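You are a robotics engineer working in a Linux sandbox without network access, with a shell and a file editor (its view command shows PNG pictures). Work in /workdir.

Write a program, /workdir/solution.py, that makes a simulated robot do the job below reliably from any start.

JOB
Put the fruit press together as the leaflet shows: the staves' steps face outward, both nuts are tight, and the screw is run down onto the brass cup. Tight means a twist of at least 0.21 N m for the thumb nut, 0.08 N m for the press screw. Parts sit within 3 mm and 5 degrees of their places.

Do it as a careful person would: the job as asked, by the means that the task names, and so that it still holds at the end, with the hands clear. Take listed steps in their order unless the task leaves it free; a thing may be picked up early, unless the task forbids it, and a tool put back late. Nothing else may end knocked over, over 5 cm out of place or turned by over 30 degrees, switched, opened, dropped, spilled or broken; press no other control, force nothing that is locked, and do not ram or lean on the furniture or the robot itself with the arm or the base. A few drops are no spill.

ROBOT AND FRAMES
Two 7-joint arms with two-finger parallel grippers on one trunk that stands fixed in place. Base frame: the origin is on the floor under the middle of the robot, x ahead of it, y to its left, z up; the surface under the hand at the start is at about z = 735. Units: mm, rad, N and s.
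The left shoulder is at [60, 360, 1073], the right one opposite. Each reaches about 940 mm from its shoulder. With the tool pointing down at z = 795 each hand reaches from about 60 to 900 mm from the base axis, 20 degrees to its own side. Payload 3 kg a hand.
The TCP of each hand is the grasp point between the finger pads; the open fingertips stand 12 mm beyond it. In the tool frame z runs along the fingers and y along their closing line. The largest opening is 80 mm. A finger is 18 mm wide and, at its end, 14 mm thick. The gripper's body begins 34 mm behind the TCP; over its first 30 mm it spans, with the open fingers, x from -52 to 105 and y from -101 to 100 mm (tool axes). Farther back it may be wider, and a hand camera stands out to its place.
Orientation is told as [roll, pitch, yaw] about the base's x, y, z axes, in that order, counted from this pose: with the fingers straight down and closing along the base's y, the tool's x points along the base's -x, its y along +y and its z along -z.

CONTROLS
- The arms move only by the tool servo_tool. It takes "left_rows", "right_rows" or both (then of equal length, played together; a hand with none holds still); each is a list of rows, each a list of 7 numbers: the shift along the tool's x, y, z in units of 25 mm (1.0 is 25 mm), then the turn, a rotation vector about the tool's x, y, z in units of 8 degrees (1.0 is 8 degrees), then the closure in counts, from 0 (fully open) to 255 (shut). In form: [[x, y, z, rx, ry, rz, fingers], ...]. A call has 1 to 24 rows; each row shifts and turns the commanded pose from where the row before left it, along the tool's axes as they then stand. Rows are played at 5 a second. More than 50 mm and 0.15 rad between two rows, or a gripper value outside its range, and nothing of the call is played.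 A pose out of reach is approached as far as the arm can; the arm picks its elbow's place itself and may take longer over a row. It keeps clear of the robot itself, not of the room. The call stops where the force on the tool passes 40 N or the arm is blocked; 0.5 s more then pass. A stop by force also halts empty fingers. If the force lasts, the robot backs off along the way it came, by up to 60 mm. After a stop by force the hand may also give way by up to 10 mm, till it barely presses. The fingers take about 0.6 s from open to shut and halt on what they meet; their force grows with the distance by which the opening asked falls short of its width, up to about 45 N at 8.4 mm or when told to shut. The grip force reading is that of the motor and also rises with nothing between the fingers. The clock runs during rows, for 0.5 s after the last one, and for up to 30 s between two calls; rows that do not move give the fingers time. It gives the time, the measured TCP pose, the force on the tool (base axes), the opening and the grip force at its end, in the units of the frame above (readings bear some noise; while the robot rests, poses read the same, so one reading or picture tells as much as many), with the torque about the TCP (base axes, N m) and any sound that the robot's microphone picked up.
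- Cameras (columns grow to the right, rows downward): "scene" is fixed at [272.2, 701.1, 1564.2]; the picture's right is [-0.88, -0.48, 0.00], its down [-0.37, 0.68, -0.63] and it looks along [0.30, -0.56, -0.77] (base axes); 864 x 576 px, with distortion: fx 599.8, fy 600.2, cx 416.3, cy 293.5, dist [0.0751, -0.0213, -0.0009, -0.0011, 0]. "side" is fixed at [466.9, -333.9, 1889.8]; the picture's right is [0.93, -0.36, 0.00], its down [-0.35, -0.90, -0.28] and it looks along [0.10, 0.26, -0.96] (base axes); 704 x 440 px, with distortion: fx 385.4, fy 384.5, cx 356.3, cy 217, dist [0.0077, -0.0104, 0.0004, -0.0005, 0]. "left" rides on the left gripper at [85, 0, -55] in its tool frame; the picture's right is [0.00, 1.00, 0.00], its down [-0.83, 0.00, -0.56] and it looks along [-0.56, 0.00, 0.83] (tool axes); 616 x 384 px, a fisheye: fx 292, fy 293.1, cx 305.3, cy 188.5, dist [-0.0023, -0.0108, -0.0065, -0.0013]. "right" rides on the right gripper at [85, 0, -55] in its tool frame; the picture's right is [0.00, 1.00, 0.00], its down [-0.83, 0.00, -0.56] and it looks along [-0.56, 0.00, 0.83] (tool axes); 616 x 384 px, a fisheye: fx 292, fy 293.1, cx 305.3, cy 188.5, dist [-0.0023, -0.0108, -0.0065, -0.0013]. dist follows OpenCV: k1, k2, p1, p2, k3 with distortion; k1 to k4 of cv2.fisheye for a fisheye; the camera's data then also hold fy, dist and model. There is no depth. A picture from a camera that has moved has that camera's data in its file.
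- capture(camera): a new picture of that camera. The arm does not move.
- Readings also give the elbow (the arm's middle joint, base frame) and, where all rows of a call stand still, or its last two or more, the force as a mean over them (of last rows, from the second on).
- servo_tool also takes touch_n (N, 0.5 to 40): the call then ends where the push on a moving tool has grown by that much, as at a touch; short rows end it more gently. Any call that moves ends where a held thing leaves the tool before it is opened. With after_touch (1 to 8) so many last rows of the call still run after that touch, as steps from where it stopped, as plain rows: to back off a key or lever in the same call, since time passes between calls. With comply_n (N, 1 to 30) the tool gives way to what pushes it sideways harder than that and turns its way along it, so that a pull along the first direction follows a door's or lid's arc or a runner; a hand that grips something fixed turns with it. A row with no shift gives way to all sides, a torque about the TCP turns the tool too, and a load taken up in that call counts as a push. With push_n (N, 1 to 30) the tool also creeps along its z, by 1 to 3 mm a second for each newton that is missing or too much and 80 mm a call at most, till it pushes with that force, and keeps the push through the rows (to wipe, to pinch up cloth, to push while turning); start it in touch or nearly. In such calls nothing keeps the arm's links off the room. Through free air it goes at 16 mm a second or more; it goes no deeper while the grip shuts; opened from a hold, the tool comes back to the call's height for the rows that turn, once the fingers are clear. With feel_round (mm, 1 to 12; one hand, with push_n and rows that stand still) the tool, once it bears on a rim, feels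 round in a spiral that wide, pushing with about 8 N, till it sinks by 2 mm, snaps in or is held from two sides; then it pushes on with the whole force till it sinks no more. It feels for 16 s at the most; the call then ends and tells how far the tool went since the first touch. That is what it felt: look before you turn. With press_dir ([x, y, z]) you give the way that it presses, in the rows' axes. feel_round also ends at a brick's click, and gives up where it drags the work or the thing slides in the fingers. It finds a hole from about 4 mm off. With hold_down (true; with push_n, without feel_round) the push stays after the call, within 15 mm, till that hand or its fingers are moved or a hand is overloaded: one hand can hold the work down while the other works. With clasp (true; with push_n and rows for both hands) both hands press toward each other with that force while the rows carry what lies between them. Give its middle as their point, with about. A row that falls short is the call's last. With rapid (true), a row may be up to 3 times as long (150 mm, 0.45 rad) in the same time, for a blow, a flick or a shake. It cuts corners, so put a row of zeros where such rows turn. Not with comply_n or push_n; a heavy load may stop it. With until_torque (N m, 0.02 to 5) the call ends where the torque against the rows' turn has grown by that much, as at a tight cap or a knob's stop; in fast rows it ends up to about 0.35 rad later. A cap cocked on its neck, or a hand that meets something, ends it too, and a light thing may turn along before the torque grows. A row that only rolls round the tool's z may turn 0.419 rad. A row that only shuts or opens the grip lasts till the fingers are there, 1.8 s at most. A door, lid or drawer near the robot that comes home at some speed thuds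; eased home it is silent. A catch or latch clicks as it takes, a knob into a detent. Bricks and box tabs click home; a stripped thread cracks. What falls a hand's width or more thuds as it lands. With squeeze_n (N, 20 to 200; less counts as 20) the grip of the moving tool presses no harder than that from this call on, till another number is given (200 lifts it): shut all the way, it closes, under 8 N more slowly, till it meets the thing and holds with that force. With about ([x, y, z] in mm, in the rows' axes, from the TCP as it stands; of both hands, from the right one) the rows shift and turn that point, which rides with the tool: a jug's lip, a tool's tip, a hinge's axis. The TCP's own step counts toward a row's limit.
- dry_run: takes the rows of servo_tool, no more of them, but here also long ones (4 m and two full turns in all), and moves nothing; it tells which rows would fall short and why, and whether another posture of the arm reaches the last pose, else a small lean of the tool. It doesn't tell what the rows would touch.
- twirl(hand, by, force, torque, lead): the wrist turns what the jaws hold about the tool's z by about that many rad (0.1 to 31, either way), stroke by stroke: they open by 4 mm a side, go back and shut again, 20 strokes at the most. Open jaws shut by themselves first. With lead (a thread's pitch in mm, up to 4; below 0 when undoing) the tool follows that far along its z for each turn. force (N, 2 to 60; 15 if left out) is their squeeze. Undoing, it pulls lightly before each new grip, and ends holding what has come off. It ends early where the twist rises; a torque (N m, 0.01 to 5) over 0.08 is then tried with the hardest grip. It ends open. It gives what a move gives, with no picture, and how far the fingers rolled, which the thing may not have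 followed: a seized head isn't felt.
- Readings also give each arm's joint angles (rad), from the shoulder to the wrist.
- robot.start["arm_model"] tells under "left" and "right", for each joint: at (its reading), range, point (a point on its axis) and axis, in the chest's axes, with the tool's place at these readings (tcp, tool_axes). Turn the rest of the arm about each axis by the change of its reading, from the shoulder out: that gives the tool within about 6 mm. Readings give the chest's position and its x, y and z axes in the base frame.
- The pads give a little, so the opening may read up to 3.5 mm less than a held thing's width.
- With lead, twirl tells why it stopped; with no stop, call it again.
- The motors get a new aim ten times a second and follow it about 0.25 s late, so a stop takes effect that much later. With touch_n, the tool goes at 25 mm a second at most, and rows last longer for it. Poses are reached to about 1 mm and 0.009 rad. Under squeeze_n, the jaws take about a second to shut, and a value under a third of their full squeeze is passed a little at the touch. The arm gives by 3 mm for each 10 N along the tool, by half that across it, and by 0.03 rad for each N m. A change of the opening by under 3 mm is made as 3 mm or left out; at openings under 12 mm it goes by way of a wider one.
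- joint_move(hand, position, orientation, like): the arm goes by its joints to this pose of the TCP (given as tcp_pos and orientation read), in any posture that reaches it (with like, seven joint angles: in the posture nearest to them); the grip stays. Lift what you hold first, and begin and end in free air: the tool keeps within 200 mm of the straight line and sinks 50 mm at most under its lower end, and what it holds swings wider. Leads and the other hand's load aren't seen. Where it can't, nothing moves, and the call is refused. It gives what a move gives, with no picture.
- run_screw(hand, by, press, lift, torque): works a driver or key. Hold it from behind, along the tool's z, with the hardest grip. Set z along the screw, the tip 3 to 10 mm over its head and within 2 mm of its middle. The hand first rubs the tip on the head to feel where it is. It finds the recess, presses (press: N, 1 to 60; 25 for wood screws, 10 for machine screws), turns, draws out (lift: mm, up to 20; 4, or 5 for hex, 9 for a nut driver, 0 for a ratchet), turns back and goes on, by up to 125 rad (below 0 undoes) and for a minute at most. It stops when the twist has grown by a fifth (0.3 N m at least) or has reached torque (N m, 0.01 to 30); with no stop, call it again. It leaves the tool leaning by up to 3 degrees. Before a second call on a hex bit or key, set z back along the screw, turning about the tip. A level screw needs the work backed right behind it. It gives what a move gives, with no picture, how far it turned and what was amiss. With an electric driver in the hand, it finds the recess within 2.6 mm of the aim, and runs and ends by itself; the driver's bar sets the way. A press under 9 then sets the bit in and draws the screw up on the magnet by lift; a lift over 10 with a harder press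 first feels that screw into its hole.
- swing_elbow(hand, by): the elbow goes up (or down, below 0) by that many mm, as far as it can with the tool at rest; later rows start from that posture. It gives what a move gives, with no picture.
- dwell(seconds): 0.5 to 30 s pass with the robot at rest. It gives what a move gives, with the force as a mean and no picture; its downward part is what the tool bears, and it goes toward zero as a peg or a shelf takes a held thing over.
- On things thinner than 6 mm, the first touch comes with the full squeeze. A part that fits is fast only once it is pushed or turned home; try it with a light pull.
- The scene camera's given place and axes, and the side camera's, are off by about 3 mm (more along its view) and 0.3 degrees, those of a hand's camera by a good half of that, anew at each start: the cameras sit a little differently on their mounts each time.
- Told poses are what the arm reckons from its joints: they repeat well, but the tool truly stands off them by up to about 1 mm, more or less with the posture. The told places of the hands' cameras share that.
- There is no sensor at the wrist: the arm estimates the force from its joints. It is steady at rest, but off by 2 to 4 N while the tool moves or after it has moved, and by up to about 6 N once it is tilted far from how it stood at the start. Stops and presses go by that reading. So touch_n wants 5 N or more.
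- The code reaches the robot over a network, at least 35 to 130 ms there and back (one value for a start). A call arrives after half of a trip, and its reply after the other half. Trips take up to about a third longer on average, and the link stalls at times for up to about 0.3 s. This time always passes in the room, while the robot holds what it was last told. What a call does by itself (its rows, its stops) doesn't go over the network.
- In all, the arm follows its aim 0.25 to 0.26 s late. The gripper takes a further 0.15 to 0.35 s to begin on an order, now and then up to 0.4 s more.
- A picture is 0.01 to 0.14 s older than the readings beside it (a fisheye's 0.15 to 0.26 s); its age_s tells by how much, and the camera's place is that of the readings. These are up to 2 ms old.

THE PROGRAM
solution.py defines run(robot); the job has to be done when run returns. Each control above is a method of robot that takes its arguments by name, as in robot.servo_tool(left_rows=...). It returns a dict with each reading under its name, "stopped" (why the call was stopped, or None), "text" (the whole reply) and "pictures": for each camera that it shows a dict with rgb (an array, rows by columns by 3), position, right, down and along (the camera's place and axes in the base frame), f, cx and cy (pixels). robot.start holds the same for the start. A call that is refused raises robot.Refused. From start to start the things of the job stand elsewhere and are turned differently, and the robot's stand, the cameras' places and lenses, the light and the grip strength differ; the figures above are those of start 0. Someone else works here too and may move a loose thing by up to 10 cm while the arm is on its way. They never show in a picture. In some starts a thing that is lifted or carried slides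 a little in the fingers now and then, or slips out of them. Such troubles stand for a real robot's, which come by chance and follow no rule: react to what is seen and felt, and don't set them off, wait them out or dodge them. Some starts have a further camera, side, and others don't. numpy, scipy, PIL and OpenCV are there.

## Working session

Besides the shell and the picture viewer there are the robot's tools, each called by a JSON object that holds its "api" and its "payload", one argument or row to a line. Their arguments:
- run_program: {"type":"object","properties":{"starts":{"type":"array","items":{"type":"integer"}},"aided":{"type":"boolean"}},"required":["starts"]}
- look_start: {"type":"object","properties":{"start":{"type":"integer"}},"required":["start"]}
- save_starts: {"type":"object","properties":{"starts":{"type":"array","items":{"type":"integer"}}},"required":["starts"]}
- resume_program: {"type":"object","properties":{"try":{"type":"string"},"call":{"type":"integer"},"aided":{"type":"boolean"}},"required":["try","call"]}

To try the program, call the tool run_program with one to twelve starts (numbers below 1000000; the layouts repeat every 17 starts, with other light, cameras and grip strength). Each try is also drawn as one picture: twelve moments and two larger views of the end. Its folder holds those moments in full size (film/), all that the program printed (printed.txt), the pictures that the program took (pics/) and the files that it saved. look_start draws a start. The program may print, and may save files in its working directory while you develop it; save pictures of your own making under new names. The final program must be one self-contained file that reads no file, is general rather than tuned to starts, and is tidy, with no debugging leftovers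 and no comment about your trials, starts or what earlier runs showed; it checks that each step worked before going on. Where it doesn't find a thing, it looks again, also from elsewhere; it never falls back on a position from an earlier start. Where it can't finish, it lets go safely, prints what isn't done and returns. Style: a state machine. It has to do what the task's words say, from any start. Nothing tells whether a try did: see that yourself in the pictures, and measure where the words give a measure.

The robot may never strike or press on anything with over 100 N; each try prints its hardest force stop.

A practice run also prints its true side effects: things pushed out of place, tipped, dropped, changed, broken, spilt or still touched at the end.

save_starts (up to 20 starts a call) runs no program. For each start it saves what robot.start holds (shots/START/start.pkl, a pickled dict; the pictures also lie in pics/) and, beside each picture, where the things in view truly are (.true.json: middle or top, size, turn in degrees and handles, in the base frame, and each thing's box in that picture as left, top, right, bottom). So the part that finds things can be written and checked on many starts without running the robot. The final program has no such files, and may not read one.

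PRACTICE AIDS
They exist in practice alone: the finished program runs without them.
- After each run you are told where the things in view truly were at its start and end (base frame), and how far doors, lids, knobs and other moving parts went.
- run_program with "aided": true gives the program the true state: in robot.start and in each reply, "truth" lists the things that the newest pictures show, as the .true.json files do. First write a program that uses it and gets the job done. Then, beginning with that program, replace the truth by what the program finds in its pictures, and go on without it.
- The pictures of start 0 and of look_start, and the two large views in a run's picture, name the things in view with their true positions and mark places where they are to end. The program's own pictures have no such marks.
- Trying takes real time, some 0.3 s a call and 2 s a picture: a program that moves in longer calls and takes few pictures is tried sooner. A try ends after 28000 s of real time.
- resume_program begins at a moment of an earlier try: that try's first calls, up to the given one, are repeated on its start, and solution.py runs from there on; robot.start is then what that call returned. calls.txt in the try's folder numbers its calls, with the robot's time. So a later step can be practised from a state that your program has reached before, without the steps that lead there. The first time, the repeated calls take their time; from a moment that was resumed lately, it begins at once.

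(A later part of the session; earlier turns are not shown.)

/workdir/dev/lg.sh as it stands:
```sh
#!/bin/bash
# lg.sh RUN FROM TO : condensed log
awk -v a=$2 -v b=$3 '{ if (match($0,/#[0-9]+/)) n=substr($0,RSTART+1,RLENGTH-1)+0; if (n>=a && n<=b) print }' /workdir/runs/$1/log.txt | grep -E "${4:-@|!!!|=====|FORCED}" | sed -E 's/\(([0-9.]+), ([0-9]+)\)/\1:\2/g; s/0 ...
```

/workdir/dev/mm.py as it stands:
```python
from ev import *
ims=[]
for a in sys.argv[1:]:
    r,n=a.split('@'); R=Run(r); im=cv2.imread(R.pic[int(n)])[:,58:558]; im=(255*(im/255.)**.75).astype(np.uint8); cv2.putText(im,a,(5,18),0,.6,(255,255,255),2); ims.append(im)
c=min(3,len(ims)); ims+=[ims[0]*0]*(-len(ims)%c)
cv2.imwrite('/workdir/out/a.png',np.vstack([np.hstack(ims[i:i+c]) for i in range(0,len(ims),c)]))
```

{"api": "run_program", "payload": {
  "starts": [1,2,5,8,9,10,12,13],
  "aided": true
}}

```text
start 1: the program ran to its end; ended at 1149 s after 376 calls; force stops 0; side effects: none; picture: runs/029_start1/film.png
truly, at the start (base frame, mm): press base middle [623.0, -189.0, 837.0], turned -91.0 degrees; stave middle [506.0, 31.0, 793.0], turned -90.0 degrees; stave middle [506.0, -21.0, 793.0], turned -90.0 degrees; stave middle [548.0, 31.0, 793.0], turned -90.0 degrees; stave middle [548.0, -21.0, 793.0], turned -90.0 degrees; stave middle [590.0, 31.0, 793.0], turned -90.0 degrees; stave middle [590.0, -21.0, 793.0], turned -90.0 degrees; stave middle [632.0, 31.0, 793.0], turned -90.0 degrees; stave middle [632.0, -21.0, 793.0], turned -90.0 degrees; stave middle [674.0, 31.0, 793.0], turned -90.0 degrees; stave middle [674.0, -21.0, 793.0], turned -90.0 degrees; wide hoop middle [495.0, 165.0, 743.0], turned -50.0 degrees; narrow hoop middle [719.0, 208.0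, 743.0], turned 122.0 degrees; pressing plate middle [668.0, -406.0, 771.0], turned -153.0 degrees; thrust cup middle [442.0, -542.0, 743.0], turned 97.0 degrees; press beam middle [892.0, -485.0, 748.0], turned -16.0 degrees
truly, at the end (base frame, mm): press base middle [623.0, -189.0, 837.0], turned -91.0 degrees; stave middle [652.0, -137.0, 830.0], turned 161.0 degrees; stave middle [617.0, -136.0, 830.0], turned -163.0 degrees; stave middle [650.0, -243.0, 830.0], turned 17.0 degrees; stave middle [589.0, -155.0, 830.0], turned -127.0 degrees; stave middle [587.0, -221.0, 830.0], turned -56.0 degrees; stave middle [680.0, -158.0, 830.0], turned 125.0 degrees; stave middle [614.0, -242.0, 830.0], turned -20.0 degrees; stave middle [578.0, -188.0, 830.0], turned -92.0 degrees; stave middle [637.0, -108.0, 742.0], turned 11.0 degrees; stave middle [689.0, -191.0, 830.0], turned 89.0 degrees; wide hoop middle [495.0, 165.0, 743.0], turned -50.0 degrees; narrow hoop middle [719.0, 208.0, 743.0], turned 122.0 degrees; pressing plate middle [668.0, -406.0, 771.0], turned -153.0 degrees; thrust cup middle [442.0, -542.0, 743.0], turned 97.0 degrees; press beam middle [892.0, -485.0, 748.0], turned -16.0 degrees
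CARRY: the stave has slipped out of the fingers
Found the stave again
CARRY: the stave has slipped out of the fingers
Found the stave again
DRAG: the stave had to be dragged out of a corner
Found the stave again
REACH: the stave is not where it was
Found the stave again
REACH: the stave is not where it was
Found the stave again
No hand can bring the stave to its place
Not done: stave, wide hoop, narrow hoop, plate, cup, beam, nut, screw
time 1148.7 cpu 601

start 2: the program ran to its end; ended at 577 s after 239 calls; force stops 0; side effects: none; picture: runs/029_start2/film.png
truly, at the start (base frame, mm): press base middle [664.0, -75.0, 837.0], turned -10.0 degrees; stave middle [502.0, 175.0, 793.0], turned -89.0 degrees; stave middle [503.0, 123.0, 793.0], turned -89.0 degrees; stave middle [544.0, 176.0, 793.0], turned -89.0 degrees; stave middle [545.0, 124.0, 793.0], turned -89.0 degrees; stave middle [586.0, 176.0, 793.0], turned -89.0 degrees; stave middle [587.0, 124.0, 793.0], turned -89.0 degrees; stave middle [628.0, 177.0, 793.0], turned -89.0 degrees; stave middle [629.0, 125.0, 793.0], turned -89.0 degrees; stave middle [670.0, 178.0, 793.0], turned -89.0 degrees; stave middle [671.0, 126.0, 793.0], turned -89.0 degrees; wide hoop middle [525.0, 331.0, 743.0], turned -39.0 degrees; narrow hoop middle [807.0, 207.0, 743.0], turned -64.0 degrees; pressing plate middle [462.0, -317.0, 771.0], turned -85.0 degrees; thrust cup middle [465.0, -179.0, 743.0], turned 159.0 degrees; press beam middle [698.0, -426.0, 748.0], turned -80.0 degrees
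truly, at the end (base frame, mm): press base middle [664.0, -75.0, 837.0], turned -10.0 degrees; stave middle [642.0, -15.0, 830.0], turned -154.0 degrees; stave middle [626.0, -104.0, 830.0], turned -46.0 degrees; stave middle [676.0, -10.0, 830.0], turned 170.0 degrees; stave middle [656.0, -120.0, 830.0], turned -10.0 degrees; stave middle [706.0, -26.0, 830.0], turned 135.0 degrees; stave middle [615.0, 13.0, 830.0], turned -53.0 degrees; stave middle [611.0, -72.0, 830.0], turned -82.0 degrees; stave middle [641.0, 20.0, 830.0], turned -55.0 degrees; stave middle [691.0, -116.0, 830.0], turned 26.0 degrees; stave middle [617.0, -39.0, 830.0], turned -118.0 degrees; wide hoop middle [525.0, 331.0, 743.0], turned -39.0 degrees; narrow hoop middle [807.0, 207.0, 743.0], turned -64.0 degrees; pressing plate middle [462.0, -317.0, 771.0], turned -85.0 degrees; thrust cup middle [465.0, -179.0, 743.0], turned 159.0 degrees; press beam middle [698.0, -426.0, 748.0], turned -80.0 degrees
CARRY: the stave has slipped out of the fingers
Found the stave again
CARRY: the stave has slipped out of the fingers
Found the stave again
CARRY: the stave has slipped out of the fingers
Found the stave again
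INSERT: the stave did not go in
No hand can bring the stave to its place
Not done: stave, wide hoop, narrow hoop, plate, cup, beam, nut, screw
time 576.8 cpu 172

start 5: the program ran to its end; ended at 819 s after 295 calls; force stops 0; side effects: none; picture: runs/029_start5/film.png
truly, at the start (base frame, mm): press base middle [590.0, -163.0, 837.0], turned -83.0 degrees; stave middle [485.0, 73.0, 793.0], turned -92.0 degrees; stave middle [483.0, 21.0, 793.0], turned -92.0 degrees; stave middle [527.0, 71.0, 793.0], turned -92.0 degrees; stave middle [525.0, 19.0, 793.0], turned -92.0 degrees; stave middle [569.0, 69.0, 793.0], turned -92.0 degrees; stave middle [567.0, 17.0, 793.0], turned -92.0 degrees; stave middle [611.0, 67.0, 793.0], turned -92.0 degrees; stave middle [609.0, 15.0, 793.0], turned -92.0 degrees; stave middle [653.0, 66.0, 793.0], turned -92.0 degrees; stave middle [651.0, 14.0, 793.0], turned -92.0 degrees; wide hoop middle [436.0, 257.0, 743.0], turned -98.0 degrees; narrow hoop middle [622.0, 246.0, 743.0], turned -77.0 degrees; pressing plate middle [367.0, -371.0, 771.0], turned 178.0 degrees; thrust cup middle [494.0, -506.0, 743.0], turned 21.0 degrees; press beam middle [711.0, -484.0, 748.0], turned 87.0 degrees
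truly, at the end (base frame, mm): press base middle [590.0, -163.0, 837.0], turned -83.0 degrees; stave middle [559.0, -200.0, 830.0], turned -47.0 degrees; stave middle [478.0, 14.0, 793.0], turned -90.0 degrees; stave middle [526.0, 65.0, 793.0], turned -90.0 degrees; stave middle [551.0, -135.0, 830.0], turned -118.0 degrees; stave middle [576.0, -111.0, 830.0], turned -154.0 degrees; stave middle [589.0, -216.0, 830.0], turned -11.0 degrees; stave middle [604.0, 65.0, 793.0], turned -90.0 degrees; stave middle [545.0, -169.0, 830.0], turned -83.0 degrees; stave middle [647.0, 65.0, 793.0], turned -91.0 degrees; stave middle [656.0, -155.0, 830.0], turned 98.0 degrees; wide hoop middle [436.0, 257.0, 743.0], turned -98.0 degrees; narrow hoop middle [622.0, 246.0, 743.0], turned -77.0 degrees; pressing plate middle [367.0, -371.0, 771.0], turned 178.0 degrees; thrust cup middle [494.0, -506.0, 743.0], turned 21.0 degrees; press beam middle [711.0, -484.0, 748.0], turned 87.0 degrees
CARRY: the stave has slipped out of the fingers
Found the stave again
TAKE_OVER: the stave is held otherwise than thought
OFFER: the other hand can't take the stave
Found the stave again
TAKE_OVER: the fingers did not close on the stave
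GRASP: the fingers did not get round the stave
REACH: the stave stands otherwise than planned
REACH: the stave is not where it was
The stave is not seen
Not done: stave, wide hoop, narrow hoop, plate, cup, beam, nut, screw
time 818.5 cpu 339

start 8: the program ran to its end; ended at 637 s after 258 calls; force stops 0; side effects: none; picture: runs/029_start8/film.png
truly, at the start (base frame, mm): press base middle [619.0, -151.0, 837.0], turned -91.0 degrees; stave middle [505.0, 77.0, 793.0], turned -92.0 degrees; stave middle [503.0, 25.0, 793.0], turned -92.0 degrees; stave middle [547.0, 75.0, 793.0], turned -92.0 degrees; stave middle [545.0, 23.0, 793.0], turned -92.0 degrees; stave middle [589.0, 74.0, 793.0], turned -92.0 degrees; stave middle [587.0, 22.0, 793.0], turned -92.0 degrees; stave middle [631.0, 72.0, 793.0], turned -92.0 degrees; stave middle [629.0, 20.0, 793.0], turned -92.0 degrees; stave middle [673.0, 71.0, 793.0], turned -92.0 degrees; stave middle [671.0, 19.0, 793.0], turned -92.0 degrees; wide hoop middle [530.0, 236.0, 743.0], turned -49.0 degrees; narrow hoop middle [715.0, 225.0, 743.0], turned -33.0 degrees; pressing plate middle [541.0, -355.0, 771.0], turned 96.0 degrees; thrust cup middle [500.0, -499.0, 743.0], turned 60.0 degrees; press beam middle [724.0, -439.0, 748.0], turned -94.0 degrees
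truly, at the end (base frame, mm): press base middle [619.0, -151.0, 837.0], turned -91.0 degrees; stave middle [573.0, -149.0, 830.0], turned -91.0 degrees; stave middle [515.0, -119.0, 742.0], turned -25.0 degrees; stave middle [647.0, -98.0, 830.0], turned 161.0 degrees; stave middle [611.0, -204.0, 830.0], turned -19.0 degrees; stave middle [645.0, -204.0, 830.0], turned 17.0 degrees; stave middle [675.0, -119.0, 830.0], turned 125.0 degrees; stave middle [685.0, -152.0, 830.0], turned 89.0 degrees; stave middle [583.0, -183.0, 830.0], turned -56.0 degrees; stave middle [613.0, -97.0, 830.0], turned -163.0 degrees; stave middle [584.0, -117.0, 830.0], turned -127.0 degrees; wide hoop middle [530.0, 236.0, 743.0], turned -49.0 degrees; narrow hoop middle [715.0, 225.0, 743.0], turned -33.0 degrees; pressing plate middle [541.0, -355.0, 771.0], turned 96.0 degrees; thrust cup middle [500.0, -499.0, 743.0], turned 60.0 degrees; press beam middle [724.0, -439.0, 748.0], turned -94.0 degrees
CARRY: the stave has slipped out of the fingers
Found the stave again
CARRY: the stave has slipped out of the fingers
Found the stave again
No hand can bring the stave to its place
Not done: stave, wide hoop, narrow hoop, plate, cup, beam, nut, screw
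time 636.6 cpu 217

start 9: the program ran to its end; ended at 623 s after 276 calls; force stops 0; side effects: none; picture: runs/029_start9/film.png
truly, at the start (base frame, mm): press base middle [604.0, -22.0, 837.0], turned -91.0 degrees; stave middle [477.0, 274.0, 793.0], turned -102.0 degrees; stave middle [466.0, 223.0, 793.0], turned -102.0 degrees; stave middle [519.0, 265.0, 793.0], turned -102.0 degrees; stave middle [508.0, 214.0, 793.0], turned -102.0 degrees; stave middle [560.0, 256.0, 793.0], turned -102.0 degrees; stave middle [549.0, 205.0, 793.0], turned -102.0 degrees; stave middle [601.0, 247.0, 793.0], turned -102.0 degrees; stave middle [590.0, 196.0, 793.0], turned -102.0 degrees; stave middle [642.0, 238.0, 793.0], turned -102.0 degrees; stave middle [631.0, 188.0, 793.0], turned -102.0 degrees; wide hoop middle [570.0, 476.0, 743.0], turned -96.0 degrees; narrow hoop middle [846.0, 382.0, 743.0], turned -4.0 degrees; pressing plate middle [460.0, -234.0, 771.0], turned 40.0 degrees; thrust cup middle [447.0, -347.0, 743.0], turned -93.0 degrees; press beam middle [783.0, -113.0, 748.0], turned 98.0 degrees
truly, at the end (base frame, mm): press base middle [604.0, -22.0, 837.0], turned -91.0 degrees; stave middle [595.0, -75.0, 830.0], turned -19.0 degrees; stave middle [598.0, 32.0, 830.0], turned -163.0 degrees; stave middle [569.0, 12.0, 830.0], turned -127.0 degrees; stave middle [660.0, 10.0, 830.0], turned 125.0 degrees; stave middle [670.0, -23.0, 830.0], turned 89.0 degrees; stave middle [632.0, 31.0, 830.0], turned 161.0 degrees; stave middle [630.0, -75.0, 830.0], turned 17.0 degrees; stave middle [558.0, -21.0, 830.0], turned -91.0 degrees; stave middle [659.0, -55.0, 830.0], turned 53.0 degrees; stave middle [568.0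, -54.0, 830.0], turned -55.0 degrees; wide hoop middle [570.0, 476.0, 743.0], turned -96.0 degrees; narrow hoop middle [846.0, 382.0, 743.0], turned -4.0 degrees; pressing plate middle [460.0, -234.0, 771.0], turned 40.0 degrees; thrust cup middle [447.0, -347.0, 743.0], turned -93.0 degrees; press beam middle [783.0, -113.0, 748.0], turned 98.0 degrees
Not seen: wide hoop
Not seen: wide hoop
CARRY: the stave has slipped out of the fingers
Found the stave again
CARRY: the stave has slipped out of the fingers
Found the stave again
The press is put together
time 622.9 cpu 188

start 10: the program ran to its end; ended at 531 s after 229 calls; force stops 0; side effects: none; picture: runs/029_start10/film.png
truly, at the start (base frame, mm): press base middle [638.0, 69.0, 837.0], turned -89.0 degrees; stave middle [567.0, 292.0, 793.0], turned -89.0 degrees; stave middle [568.0, 240.0, 793.0], turned -89.0 degrees; stave middle [609.0, 293.0, 793.0], turned -89.0 degrees; stave middle [610.0, 241.0, 793.0], turned -89.0 degrees; stave middle [651.0, 294.0, 793.0], turned -89.0 degrees; stave middle [652.0, 242.0, 793.0], turned -89.0 degrees; stave middle [693.0, 295.0, 793.0], turned -89.0 degrees; stave middle [694.0, 243.0, 793.0], turned -89.0 degrees; stave middle [735.0, 296.0, 793.0], turned -89.0 degrees; stave middle [736.0, 244.0, 793.0], turned -89.0 degrees; wide hoop middle [537.0, 463.0, 743.0], turned 1.0 degrees; narrow hoop middle [783.0, 443.0, 743.0], turned -76.0 degrees; pressing plate middle [605.0, -150.0, 771.0], turned 146.0 degrees; thrust cup middle [821.0, 20.0, 743.0], turned -36.0 degrees; press beam middle [841.0, -220.0, 748.0], turned -4.0 degrees
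truly, at the end (base frame, mm): press base middle [638.0, 69.0, 837.0], turned -89.0 degrees; stave middle [630.0, 122.0, 830.0], turned -162.0 degrees; stave middle [593.0, 68.0, 830.0], turned -89.0 degrees; stave middle [631.0, 15.0, 830.0], turned -18.0 degrees; stave middle [665.0, 122.0, 830.0], turned 163.0 degrees; stave middle [666.0, 15.0, 830.0], turned 19.0 degrees; stave middle [603.0, 35.0, 830.0], turned -54.0 degrees; stave middle [694.0, 36.0, 830.0], turned 55.0 degrees; stave middle [603.0, 101.0, 830.0], turned -125.0 degrees; stave middle [705.0, 70.0, 830.0], turned 91.0 degrees; stave middle [626.0, 180.0, 742.0], turned -87.0 degrees; wide hoop middle [537.0, 463.0, 743.0], turned 1.0 degrees; narrow hoop middle [783.0, 443.0, 743.0], turned -76.0 degrees; pressing plate middle [605.0, -150.0, 771.0], turned 146.0 degrees; thrust cup middle [821.0, 20.0, 743.0], turned -36.0 degrees; press beam middle [841.0, -220.0, 748.0], turned -4.0 degrees
CARRY: the stave has slipped out of the fingers
Found the stave again
CARRY: the stave has slipped out of the fingers
Found the stave again
No hand can bring the stave to its place
Not done: stave, wide hoop, narrow hoop, plate, cup, beam, nut, screw
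time 531.1 cpu 157

start 12: the program ran to its end; ended at 647 s after 272 calls; force stops 0; side effects: none; picture: runs/029_start12/film.png
truly, at the start (base frame, mm): press base middle [654.0, -160.0, 837.0], turned 169.0 degrees; stave middle [572.0, 128.0, 793.0], turned -93.0 degrees; stave middle [570.0, 76.0, 793.0], turned -93.0 degrees; stave middle [614.0, 126.0, 793.0], turned -93.0 degrees; stave middle [612.0, 74.0, 793.0], turned -93.0 degrees; stave middle [656.0, 124.0, 793.0], turned -93.0 degrees; stave middle [654.0, 72.0, 793.0], turned -93.0 degrees; stave middle [698.0, 122.0, 793.0], turned -93.0 degrees; stave middle [696.0, 71.0, 793.0], turned -93.0 degrees; stave middle [740.0, 121.0, 793.0], turned -93.0 degrees; stave middle [738.0, 69.0, 793.0], turned -93.0 degrees; wide hoop middle [555.0, 310.0, 743.0], turned 65.0 degrees; narrow hoop middle [889.0, 227.0, 743.0], turned 125.0 degrees; pressing plate middle [552.0, -494.0, 771.0], turned 74.0 degrees; thrust cup middle [470.0, -130.0, 743.0], turned -108.0 degrees; press beam middle [838.0, -214.0, 748.0], turned -84.0 degrees
truly, at the end (base frame, mm): press base middle [654.0, -160.0, 837.0], turned 169.0 degrees; stave middle [701.0, -197.0, 830.0], turned 61.0 degrees; stave middle [676.0, -220.0, 830.0], turned 25.0 degrees; stave middle [708.0, -162.0, 830.0], turned 97.0 degrees; stave middle [693.0, -132.0, 830.0], turned 133.0 degrees; stave middle [597.0, -176.0, 830.0], turned -83.0 degrees; stave middle [642.0, -224.0, 830.0], turned -11.0 degrees; stave middle [663.0, -115.0, 830.0], turned 169.0 degrees; stave middle [604.0, -142.0, 830.0], turned -119.0 degrees; stave middle [629.0, -118.0, 830.0], turned -155.0 degrees; stave middle [611.0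, -207.0, 830.0], turned -47.0 degrees; wide hoop middle [555.0, 310.0, 743.0], turned 65.0 degrees; narrow hoop middle [889.0, 227.0, 743.0], turned 125.0 degrees; pressing plate middle [552.0, -494.0, 771.0], turned 74.0 degrees; thrust cup middle [470.0, -130.0, 743.0], turned -108.0 degrees; press beam middle [838.0, -214.0, 748.0], turned -84.0 degrees
CARRY: the stave has slipped out of the fingers
Found the stave again
CARRY: the stave has slipped out of the fingers
Found the stave again
The press is put together
time 647.2 cpu 183

start 13: the program ran to its end; ended at 577 s after 237 calls; force stops 0; side effects: none; picture: runs/029_start13/film.png
truly, at the start (base frame, mm): press base middle [494.0, -49.0, 837.0], turned -85.0 degrees; stave middle [425.0, 183.0, 793.0], turned -89.0 degrees; stave middle [427.0, 131.0, 793.0], turned -89.0 degrees; stave middle [467.0, 184.0, 793.0], turned -89.0 degrees; stave middle [469.0, 132.0, 793.0], turned -89.0 degrees; stave middle [509.0, 185.0, 793.0], turned -89.0 degrees; stave middle [511.0, 133.0, 793.0], turned -89.0 degrees; stave middle [551.0, 186.0, 793.0], turned -89.0 degrees; stave middle [553.0, 134.0, 793.0], turned -89.0 degrees; stave middle [593.0, 187.0, 793.0], turned -89.0 degrees; stave middle [595.0, 135.0, 793.0], turned -89.0 degrees; wide hoop middle [459.0, 311.0, 743.0], turned 171.0 degrees; narrow hoop middle [791.0, 335.0, 743.0], turned -44.0 degrees; pressing plate middle [422.0, -270.0, 771.0], turned 177.0 degrees; thrust cup middle [692.0, -238.0, 743.0], turned -116.0 degrees; press beam middle [710.0, -413.0, 748.0], turned -112.0 degrees
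truly, at the end (base frame, mm): press base middle [494.0, -48.0, 837.0], turned -85.0 degrees; stave middle [462.0, -84.0, 830.0], turned -50.0 degrees; stave middle [517.0, 7.0, 830.0], turned 167.0 degrees; stave middle [547.0, -11.0, 830.0], turned 130.0 degrees; stave middle [491.0, -102.0, 830.0], turned -13.0 degrees; stave middle [483.0, 4.0, 830.0], turned -158.0 degrees; stave middle [448.0, -52.0, 830.0], turned -85.0 degrees; stave middle [560.0, -44.0, 830.0], turned 95.0 degrees; stave middle [493.0, 66.0, 742.0], turned -113.0 degrees; stave middle [526.0, -99.0, 830.0], turned 23.0 degrees; stave middle [456.0, -19.0, 830.0], turned -121.0 degrees; wide hoop middle [459.0, 311.0, 743.0], turned 171.0 degrees; narrow hoop middle [791.0, 335.0, 743.0], turned -44.0 degrees; pressing plate middle [422.0, -270.0, 771.0], turned 177.0 degrees; thrust cup middle [692.0, -238.0, 743.0], turned -116.0 degrees; press beam middle [710.0, -413.0, 748.0], turned -112.0 degrees
CARRY: the stave has slipped out of the fingers
Found the stave again
CARRY: the stave has slipped out of the fingers
Found the stave again
DRAG: the fingertips did not come down on the stave
Found the stave again
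No hand can bring the stave to its place
Not done: stave, wide hoop, narrow hoop, plate, cup, beam, nut, screw
time 577.3 cpu 168
```

```bash
cd /workdir; for s in 1 2 5 8 10 13; do echo "--- $s"; dev/lg.sh 029_start$s 0 999 "!!!|===== .*\('|FORCED|HUNT3|identify" 120 | sed -E 's/ grip \[[^]]*\]//; s/ seat.*//; s/\] \[0\.[0-9][0-9] .*/]/' ; done
```

```text
--- 1
  FORCED DROP stave 143
  !!! the stave has slipped out of the fingers
    @75 HUNT3 stave r0.44 [636 -79 755] true[-1 1 -0] lean 113 [0.9 -0.0 -0.4]
  FORCED DROP stave 96
  !!! the stave has slipped out of the fingers
    @149 HUNT3 stave r0.56 [657 -0 767] true[-0 0 1] lean 90 [1.0 -0.0 0.0]
===== stave right ('stave', 'drag', 2)
  !!! the stave had to be dragged out of a corner
    @164 HUNT3 stave r0.53 [658 50 768] true[-0 -1 0] lean 90 [1.0 0.0 -0.0]
===== stave right ('stave', 4, 16)
    @187 identify stave m0.54 [-1.1 1.0 1.2 1.0 0.5 -0.4] true[-1 1 1]
    @187 identify stave m0.54 [0.0 0.1 -0.1 -0.1 -0.0 -0.0] true[-1 1 1]
  !!! the stave is not where it was
    @217 HUNT3 stave r0.28 [663 -20 794] true[17 -1 -1] lean 42 [-0.7 0.0 0.7]
    @238 HUNT3 stave r0.29 [682 -21 809] true[-2 -0 -16] lean 9 [-0.1 -0.0 1.0]
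    @261 HUNT3 stave r0.35 [680 -21 793] true[0 0 0] lean 8 [0.1 -0.0 1.0]
===== stave left ('stave', 'drag', 4)
  !!! the stave is not where it was
    @329 HUNT3 stave r0.34 [633 -90 745] true[4 -18 -3] lean 100 [1.0 -0.0 -0.2]
    @350 HUNT3 stave r0.41 [636 -109 745] true[1 1 -3] lean 80 [1.0 -0.0 0.2]
--- 2
  FORCED DROP stave 177
  !!! the stave has slipped out of the fingers
    @75 HUNT3 stave r0.51 [641 21 830] true[-0 -1 0] lean 0 [-0.0 -0.0 1.0]
  !!! the stave has slipped out of the fingers
  FORCED DROP stave 146
  !!! the stave has slipped out of the fingers
    @152 HUNT3 stave r0.47 [615 14 829] true[0 -1 1] lean 0 [0.0 -0.0 1.0]
  !!! the stave did not go in
--- 5
  FORCED DROP stave 111
  !!! the stave has slipped out of the fingers
    @74 HUNT3 stave r0.54 [559 133 754] true[-1 0 -1] lean 111 [-0.9 -0.0 -0.4]
===== stave right ('stave', 4, 0)
    @97 identify stave m0.26 [-5.0 -5.2 99.4 -1.5 173.8 -3.7] true[-4 19 -5]
    @97 identify stave m0.27 [0.3 1.6 0.5 1.2 -0.1 -0.6] true[-3 19 -5]
  !!! the stave is held otherwise than thought
  !!! the other hand can't take the stave
    @111 HUNT3 stave r0.64 [395 -79 742] true[-1 0 0] lean 90 [-1.0 0.0 -0.0]
===== stave right ('stave', 0, 0)
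    @132 identify stave m0.58 [-1.3 -1.4 -2.9 0.2 0.8 0.1] true[-1 2 2]
    @132 identify stave m0.58 [-0.2 0.0 -0.1 0.1 0.1 -0.1] true[-1 2 2]
  !!! the fingers did not close on the stave
    @148 identify stave m0.64 [0.9 -1.7 -2.5 -0.4 0.7 0.7] true[-2 1 0]
    @148 identify stave m0.63 [0.0 -0.1 -0.1 0.0 -0.0 0.1] true[-2 1 1]
  !!! the fingers did not get round the stave
  !!! the stave stands otherwise than planned
  !!! the stave is not where it was
    @244 HUNT3 stave r0.29 [526 65 793] true[-0 0 0] lean 8 [0.1 0.0 1.0]
    @266 HUNT3 stave r0.28 [526 65 793] true[-0 0 -0] lean 8 [0.1 -0.0 1.0]
    @288 HUNT3 stave r0.22 [528 65 810] true[-2 0 -17] lean 8 [-0.1 -0.0 1.0]
--- 8
  FORCED DROP stave 94
  !!! the stave has slipped out of the fingers
    @75 HUNT3 stave r0.34 [515 -119 741] true[-0 0 1] lean 89 [-1.0 0.1 0.0]
    @98 HUNT3 stave r0.36 [515 -119 741] true[0 0 1] lean 89 [-1.0 0.0 0.0]
  FORCED DROP stave 70
  !!! the stave has slipped out of the fingers
    @178 HUNT3 stave r0.50 [632 64 811] true[1 0 0] lean 0 [0.0 0.0 1.0]
--- 10
  FORCED DROP stave 94
  !!! the stave has slipped out of the fingers
    @75 HUNT3 stave r0.45 [576 260 811] true[-0 -0 -0] lean 0 [0.0 0.0 1.0]
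  FORCED DROP stave 165
  !!! the stave has slipped out of the fingers
    @152 HUNT3 stave r0.39 [626 181 743] true[-0 -1 -1] lean 92 [-1.0 -0.0 -0.0]
--- 13
  FORCED DROP stave 87
  !!! the stave has slipped out of the fingers
  FORCED DROP stave 116
  !!! the stave has slipped out of the fingers
    @142 HUNT3 stave r0.52 [493 67 744] true[0 -1 -2] lean 93 [-1.0 -0.0 -0.0]
===== stave left ('stave', 'drag', 6)
  !!! the fingertips did not come down on the stave
    @176 HUNT3 stave r0.55 [493 67 742] true[0 -1 0] lean 89 [1.0 0.1 0.0]
```

```bash
cd /workdir; dev/lg.sh 029_start5 165 245 "@|!!!|=====|^SEARCH|^EXAM|TOUCH|force" 170 | tail -42; echo; dev/lg.sh 029_start1 195 220 "@|!!!|=====|^SEARCH|^EXAM" 170
```

```text
    @167 stave m0.37 [3.4 -1.2 0.0 0.0 0.0 -1.3] -> [563.4 18.1 743.0 176.2]
    @170 stave m0.42 [-0.1 1.1 0.0 0.0 0.0 0.9] -> [563.4 16.9 743.0 177.0]
    @177 stave(held) m0.77 [-4.0 0.0 0.6 -0.7 -1.5 0.1] -> [-4.0 0.0 0.6 -0.7 -1.5 0.1]
    @177 base m0.75 [-0.4 -0.3 -0.6 0.0 0.0 -0.2] -> [600.0 -162.3 734.8 -82.7]
  #179 t463 l 11 touch_n=6 [584.7 -213.3 878.0 -10.7 -0.5 -18.2] F[0.9 0.1 0.7] Tz -0.13 w 7.2  stopped in row 10 (left hand): TOUCH
    @182 stave m0.70 [0.5 -0.1 -1.2 0.1 -0.5 -0.8] -> [589.5 -217.5 779.6 -101.4]
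===== stave right grip [-3.0 0.0 95.5 -90.0 0.0 0.0] () seat [-33 -45 45 -0 -0 -126]
    @185 stave m0.34 [-2.3 1.3 0.0 0.0 0.0 1.7] -> [655.3 63.6 743.0 179.0]
    @188 stave m0.43 [2.1 -1.4 0.0 -0.0 -0.0 -178.8] -> [653.2 65.0 743.0 0.2]
  !!! the fingers did not get round the stave
===== stave right grip [-3.0 1.0 96.9 -90.0 -0.0 -10.0] () seat [-33 -45 45 -0 -0 -126]
    @192 stave m0.39 [4.0 2.4 0.0 0.0 0.0 3.5] -> [520.9 16.2 743.0 -179.2]
    @195 stave m0.64 [-0.1 2.8 0.0 0.0 0.0 -0.9] -> [521.0 13.4 743.0 180.0]
    @201 stave(held) m0.62 [2.0 -0.1 -0.1 0.3 0.0 0.2] -> [2.0 -0.1 -0.1 0.3 0.0 0.2]
    @201 base m0.86 [-0.8 0.7 0.1 0.0 0.0 -0.0] -> [600.6 -161.4 734.9 -82.8]
  #203 t505 r 11 touch_n=6 [554.7 -134.9 876.9 61.7 0.1 -10.0] F[0.4 -0.5 -0.2] Tz 0.02 w 7.2  stopped in row 11 (right hand): TOUCH
    @206 stave m0.62 [0.2 0.2 -0.0 -0.3 -0.2 1.2] -> [551.6 -134.5 779.7 152.6]
===== stave right grip [-3.0 1.0 96.9 -90.0 -0.0 -10.0] () seat [0 56 45 0 0 90]
    @208 stave m0.60 [3.7 7.3 0.0 0.0 0.0 2.1] -> [479.0 13.1 743.0 -180.0]
  !!! the stave stands otherwise than planned
===== stave right grip [-3.0 -1.0 96.9 -90.0 0.0 10.0] () seat [0 56 45 0 0 90]
    @212 stave m0.61 [4.0 0.8 0.0 0.0 0.0 3.8] -> [646.8 12.6 743.0 -178.7]
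    @215 stave m0.70 [-0.4 -0.0 0.0 0.0 0.0 -1.1] -> [647.1 12.7 743.0 -179.7]
    @222 stave(held) m0.68 [-1.5 -0.0 0.8 0.5 0.3 0.5] -> [-1.5 -0.0 0.8 0.5 0.3 0.5]
    @222 base m0.84 [0.9 -0.1 0.0 0.0 0.0 -0.1] -> [600.6 -162.3 734.9 -82.8]
  #224 t537 r 11 touch_n=6 [654.0 -155.4 877.2 -82.2 0.7 9.4] F[-0.1 0.9 -0.4] Tz -0.08 w 7.2  stopped in row 11 (right hand): TOUCH
    @227 stave m0.54 [-0.5 0.2 0.4 0.1 -0.3 0.6] -> [656.7 -155.7 779.7 8.0]
===== stave right grip [-3.0 4.5 96.9 -90.0 -0.0 -10.0] () seat [53 17 45 0 0 18]
    @230 stave m0.23 [-0.0 -0.0 0.0 0.0 0.0 -0.0] -> [527.1 70.4 743.0 176.8]
  !!! the stave is not where it was
SEARCH after #232 cpu 150
    @240 rack m0.79 [4.7 3.7 0.0 0.0 0.0 2.4] -> [563.3 39.1 735.0 -180.0]
    @240 stave m0.24 [-0.0 -0.0 0.0 0.0 0.0 -0.0] -> [527.1 70.4 743.0 176.8]
    @233 HUNT4 stave r0.44 [526 65 793] true[-0 -0 0] lean 8 [0.1 0.0 1.0] [0.44 0.20 0.16 0.13 0.23 0.24 0.21 0.13]
EXAMINE after #240 cpu 177

    @198 stave(held) m0.72 [0.5 -0.1 -1.1 -0.4 -0.1 0.1] -> [0.5 -0.1 -1.1 -0.4 -0.1 0.1]
    @198 base m0.70 [-0.9 -0.9 0.7 0.0 0.0 -0.1] -> [632.8 -189.2 734.6 -91.5]
    @203 stave m0.75 [-0.0 -0.2 -0.1 0.1 -0.1 -0.3] -> [614.4 -242.4 779.6 -109.7]
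===== stave right grip [-3.0 0.0 95.5 -90.0 0.0 0.0] () seat [0 56 45 0 0 90]
    @206 stave m0.22 [-0.0 -0.0 0.0 0.0 0.0 -0.0] -> [673.7 -22.3 743.0 -179.3]
  !!! the stave is not where it was
SEARCH after #208 cpu 214
    @215 rack m0.80 [-0.1 -0.2 0.0 0.0 0.0 -0.0] -> [590.4 4.6 735.0 -0.1]
    @215 stave m0.24 [-0.0 -0.0 0.0 0.0 0.0 -0.0] -> [673.7 -22.3 743.0 -179.3]
    @209 HUNT4 stave r0.29 [663 -20 795] true[17 -1 -2] lean 41 [-0.7 0.0 0.8] [0.29 0.24 0.16 0.19 0.23 0.17 0.15 0.18]
EXAMINE after #215 cpu 243
    @217 HUNT3 stave r0.28 [663 -20 794] true[17 -1 -1] lean 42 [-0.7 0.0 0.7] [0.28 0.23 0.12 0.11 0.16 0.23 0.09 0.11]
```

```bash
cd /workdir; grep -B6 -A8 "^DRAG" runs/029_start13/log.txt | cut -c1-190; cd dev; python3 mm.py 029_start13@142 029_start8@98 029_start10@152 029_start2@152 029_start2@154 029_start1@350
```

```text
CHOOSE after #164 cpu 102
===== stave left grip [-21.4 1.5 75.0 156.0 -46.7 56.1] ('stave', 'drag', 6) seat [421 69 746 -118 23 113]
REACH after #164 cpu 113
  #165 t389 l 24  [489.7 50.2 976.8 -107.9 0.2 -20.8] F[4.8 -0.7 -0.6] Tz -0.16 w 0.0  
  #166 t393 l 14  [467.8 75.7 924.1 -60.1 0.2 -25.1] F[1.2 0.3 -0.6] Tz 0.1 w 0.0  
    @167 stave m0.63 [0.4 0.3 -0.6 0.2 0.1 -0.2] -> [539.4 47.2 745.6 157.3]
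DRAG after #168 cpu 113
  #169 t399 l 24 touch_n=6 [468.5 75.3 856.2 -60.1 0.2 -25.1] F[1.7 0.3 -0.1] Tz 0.01 w 0.0  
  #170 t403 l 24 touch_n=6 [468.2 77.0 804.6 -60.1 0.1 -25.1] F[0.9 0.7 2.1] Tz 0.01 w 0.0  stopped in row 19 (left hand): TOUCH
  #171 t404 l 18 touch_n=6 [468.4 75.7 805.2 -60.2 0.1 -24.6] F[0.2 2.2 1.9] Tz -0.03 w 0.0  stopped in row 3 (left hand): TOUCH
  !!! the fingertips did not come down on the stave
RECOVER after #171 cpu 113
  #172 t405 l 1  [468.2 75.5 805.3 -60.1 0.1 -24.7] F[0.8 3.8 0.7] Tz -0.02 w 0.0  
  #173 t407 l 7  [467.8 73.7 923.5 -60.2 0.2 -24.6] F[1.6 -0.2 -0.1] Tz -0.07 w 0.0  
EXAMINE after #173 cpu 113
```

View /workdir/out/a.png

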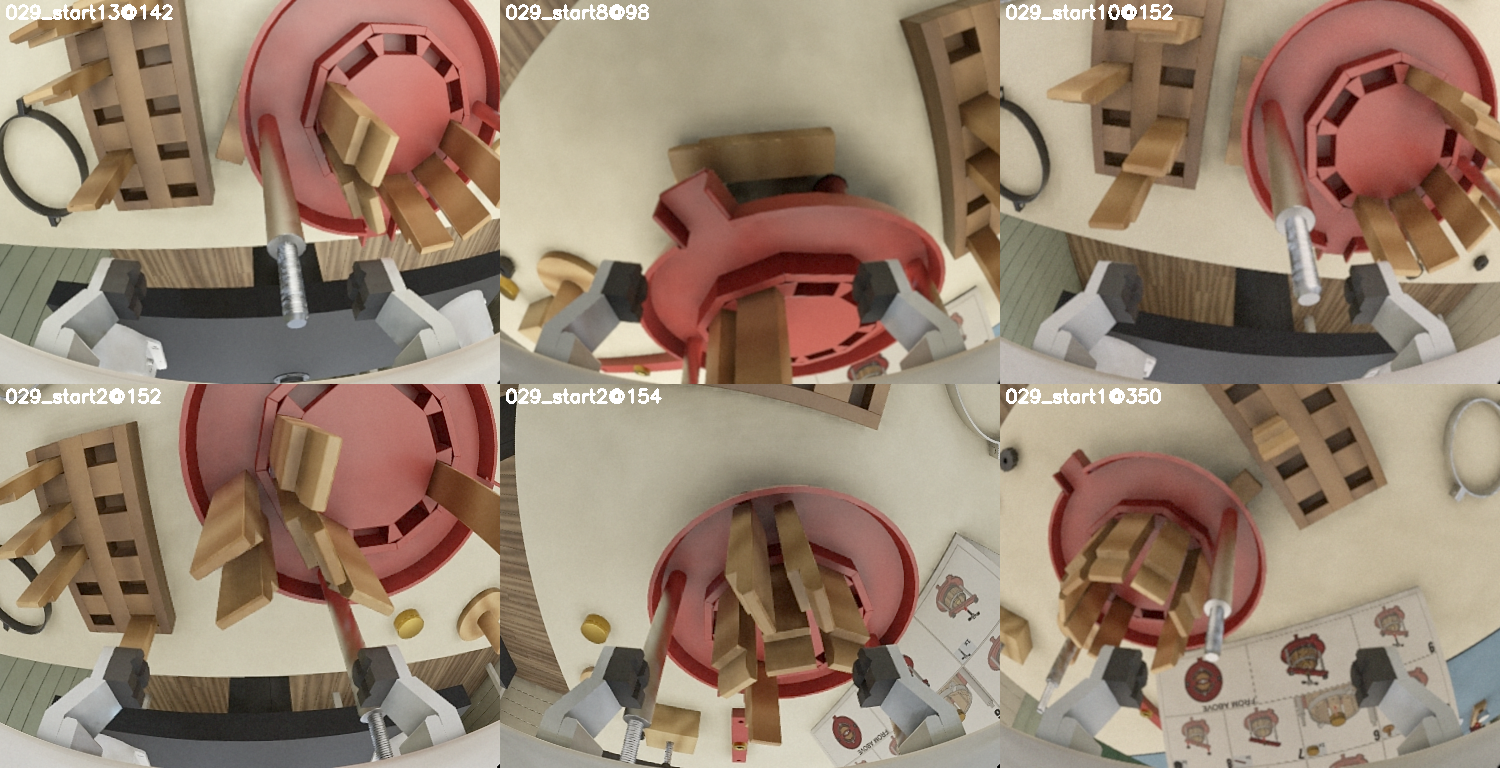

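```bash
cd /workdir; ls; wc -l src/*; cat build.sh; ls dev; ls tries 2>/dev/null | tail -5
```

```text
build.sh
dev
log.txt
out
pics
runs
shots
solution.py
src
start0
   263 src/1_geometry.py
   106 src/2_shapes.py
   220 src/3_vision.py
   286 src/4_survey.py
   327 src/5_arms.py
   265 src/6_plans.py
   685 src/7_machine.py
  2152 total
#!/bin/bash
cd /workdir && cat src/[0-9]_*.py > dev/sol.py && if [ -n "$1" ]; then cat dev/sol.py $2 > solution.py; fi
a0.txt
a1.txt
b1.py
c1.py
c2.py
c3.py
c4.py
c5.py
c6.py
cal.pkl
cal0.pkl
cam.py
col.py
cp1.py
d1.py
data.py
dbg.py
dv.py
e1.py
e2.py
e3.py
e4.py
e5.py
e6.py
e7.py
e8.py
ed1.py
ed2.py
ed3.py
ed4.py
ed5.py
ed6.py
ed7.py
ed8.py
ed9.py
el.py
el2.py
ev.py
f1.py
f2.py
f3.py
f4.py
f5.py
fit.py
fit2.py
fitdim.py
found.pkl
found0.pkl
found1.pkl
h0.txt
h0_old.txt
h1.txt
h1_old.txt
hb.py
hb2.py
hg.py
hg2.py
hunt_all.py
hunted0.pkl
hunted1.pkl
ik.py
k1.py
k2.py
k3.py
l1.py
leaf.py
lg.sh
list.py
m0r.npy
mm.py
mont.py
mot.py
n1.py
o1.py
only_staves.py
only_top.py
p1.py
p2.py
p3.py
p4.py
p5.py
p6.py
r0.txt
r1.txt
raw.py
resume.py
rs.py
s1.py
sc.py
sol.py
src_020
src_022
src_026
src_027
src_pre_rescue
sub.py
t.py
t1.py
t2.py
t5.py
t_drop.py
t_meet.py
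t_scatter.py
tab.py
tt.py
tt2.py
tt3.py
tt4.py
tt5.py
view.py
```

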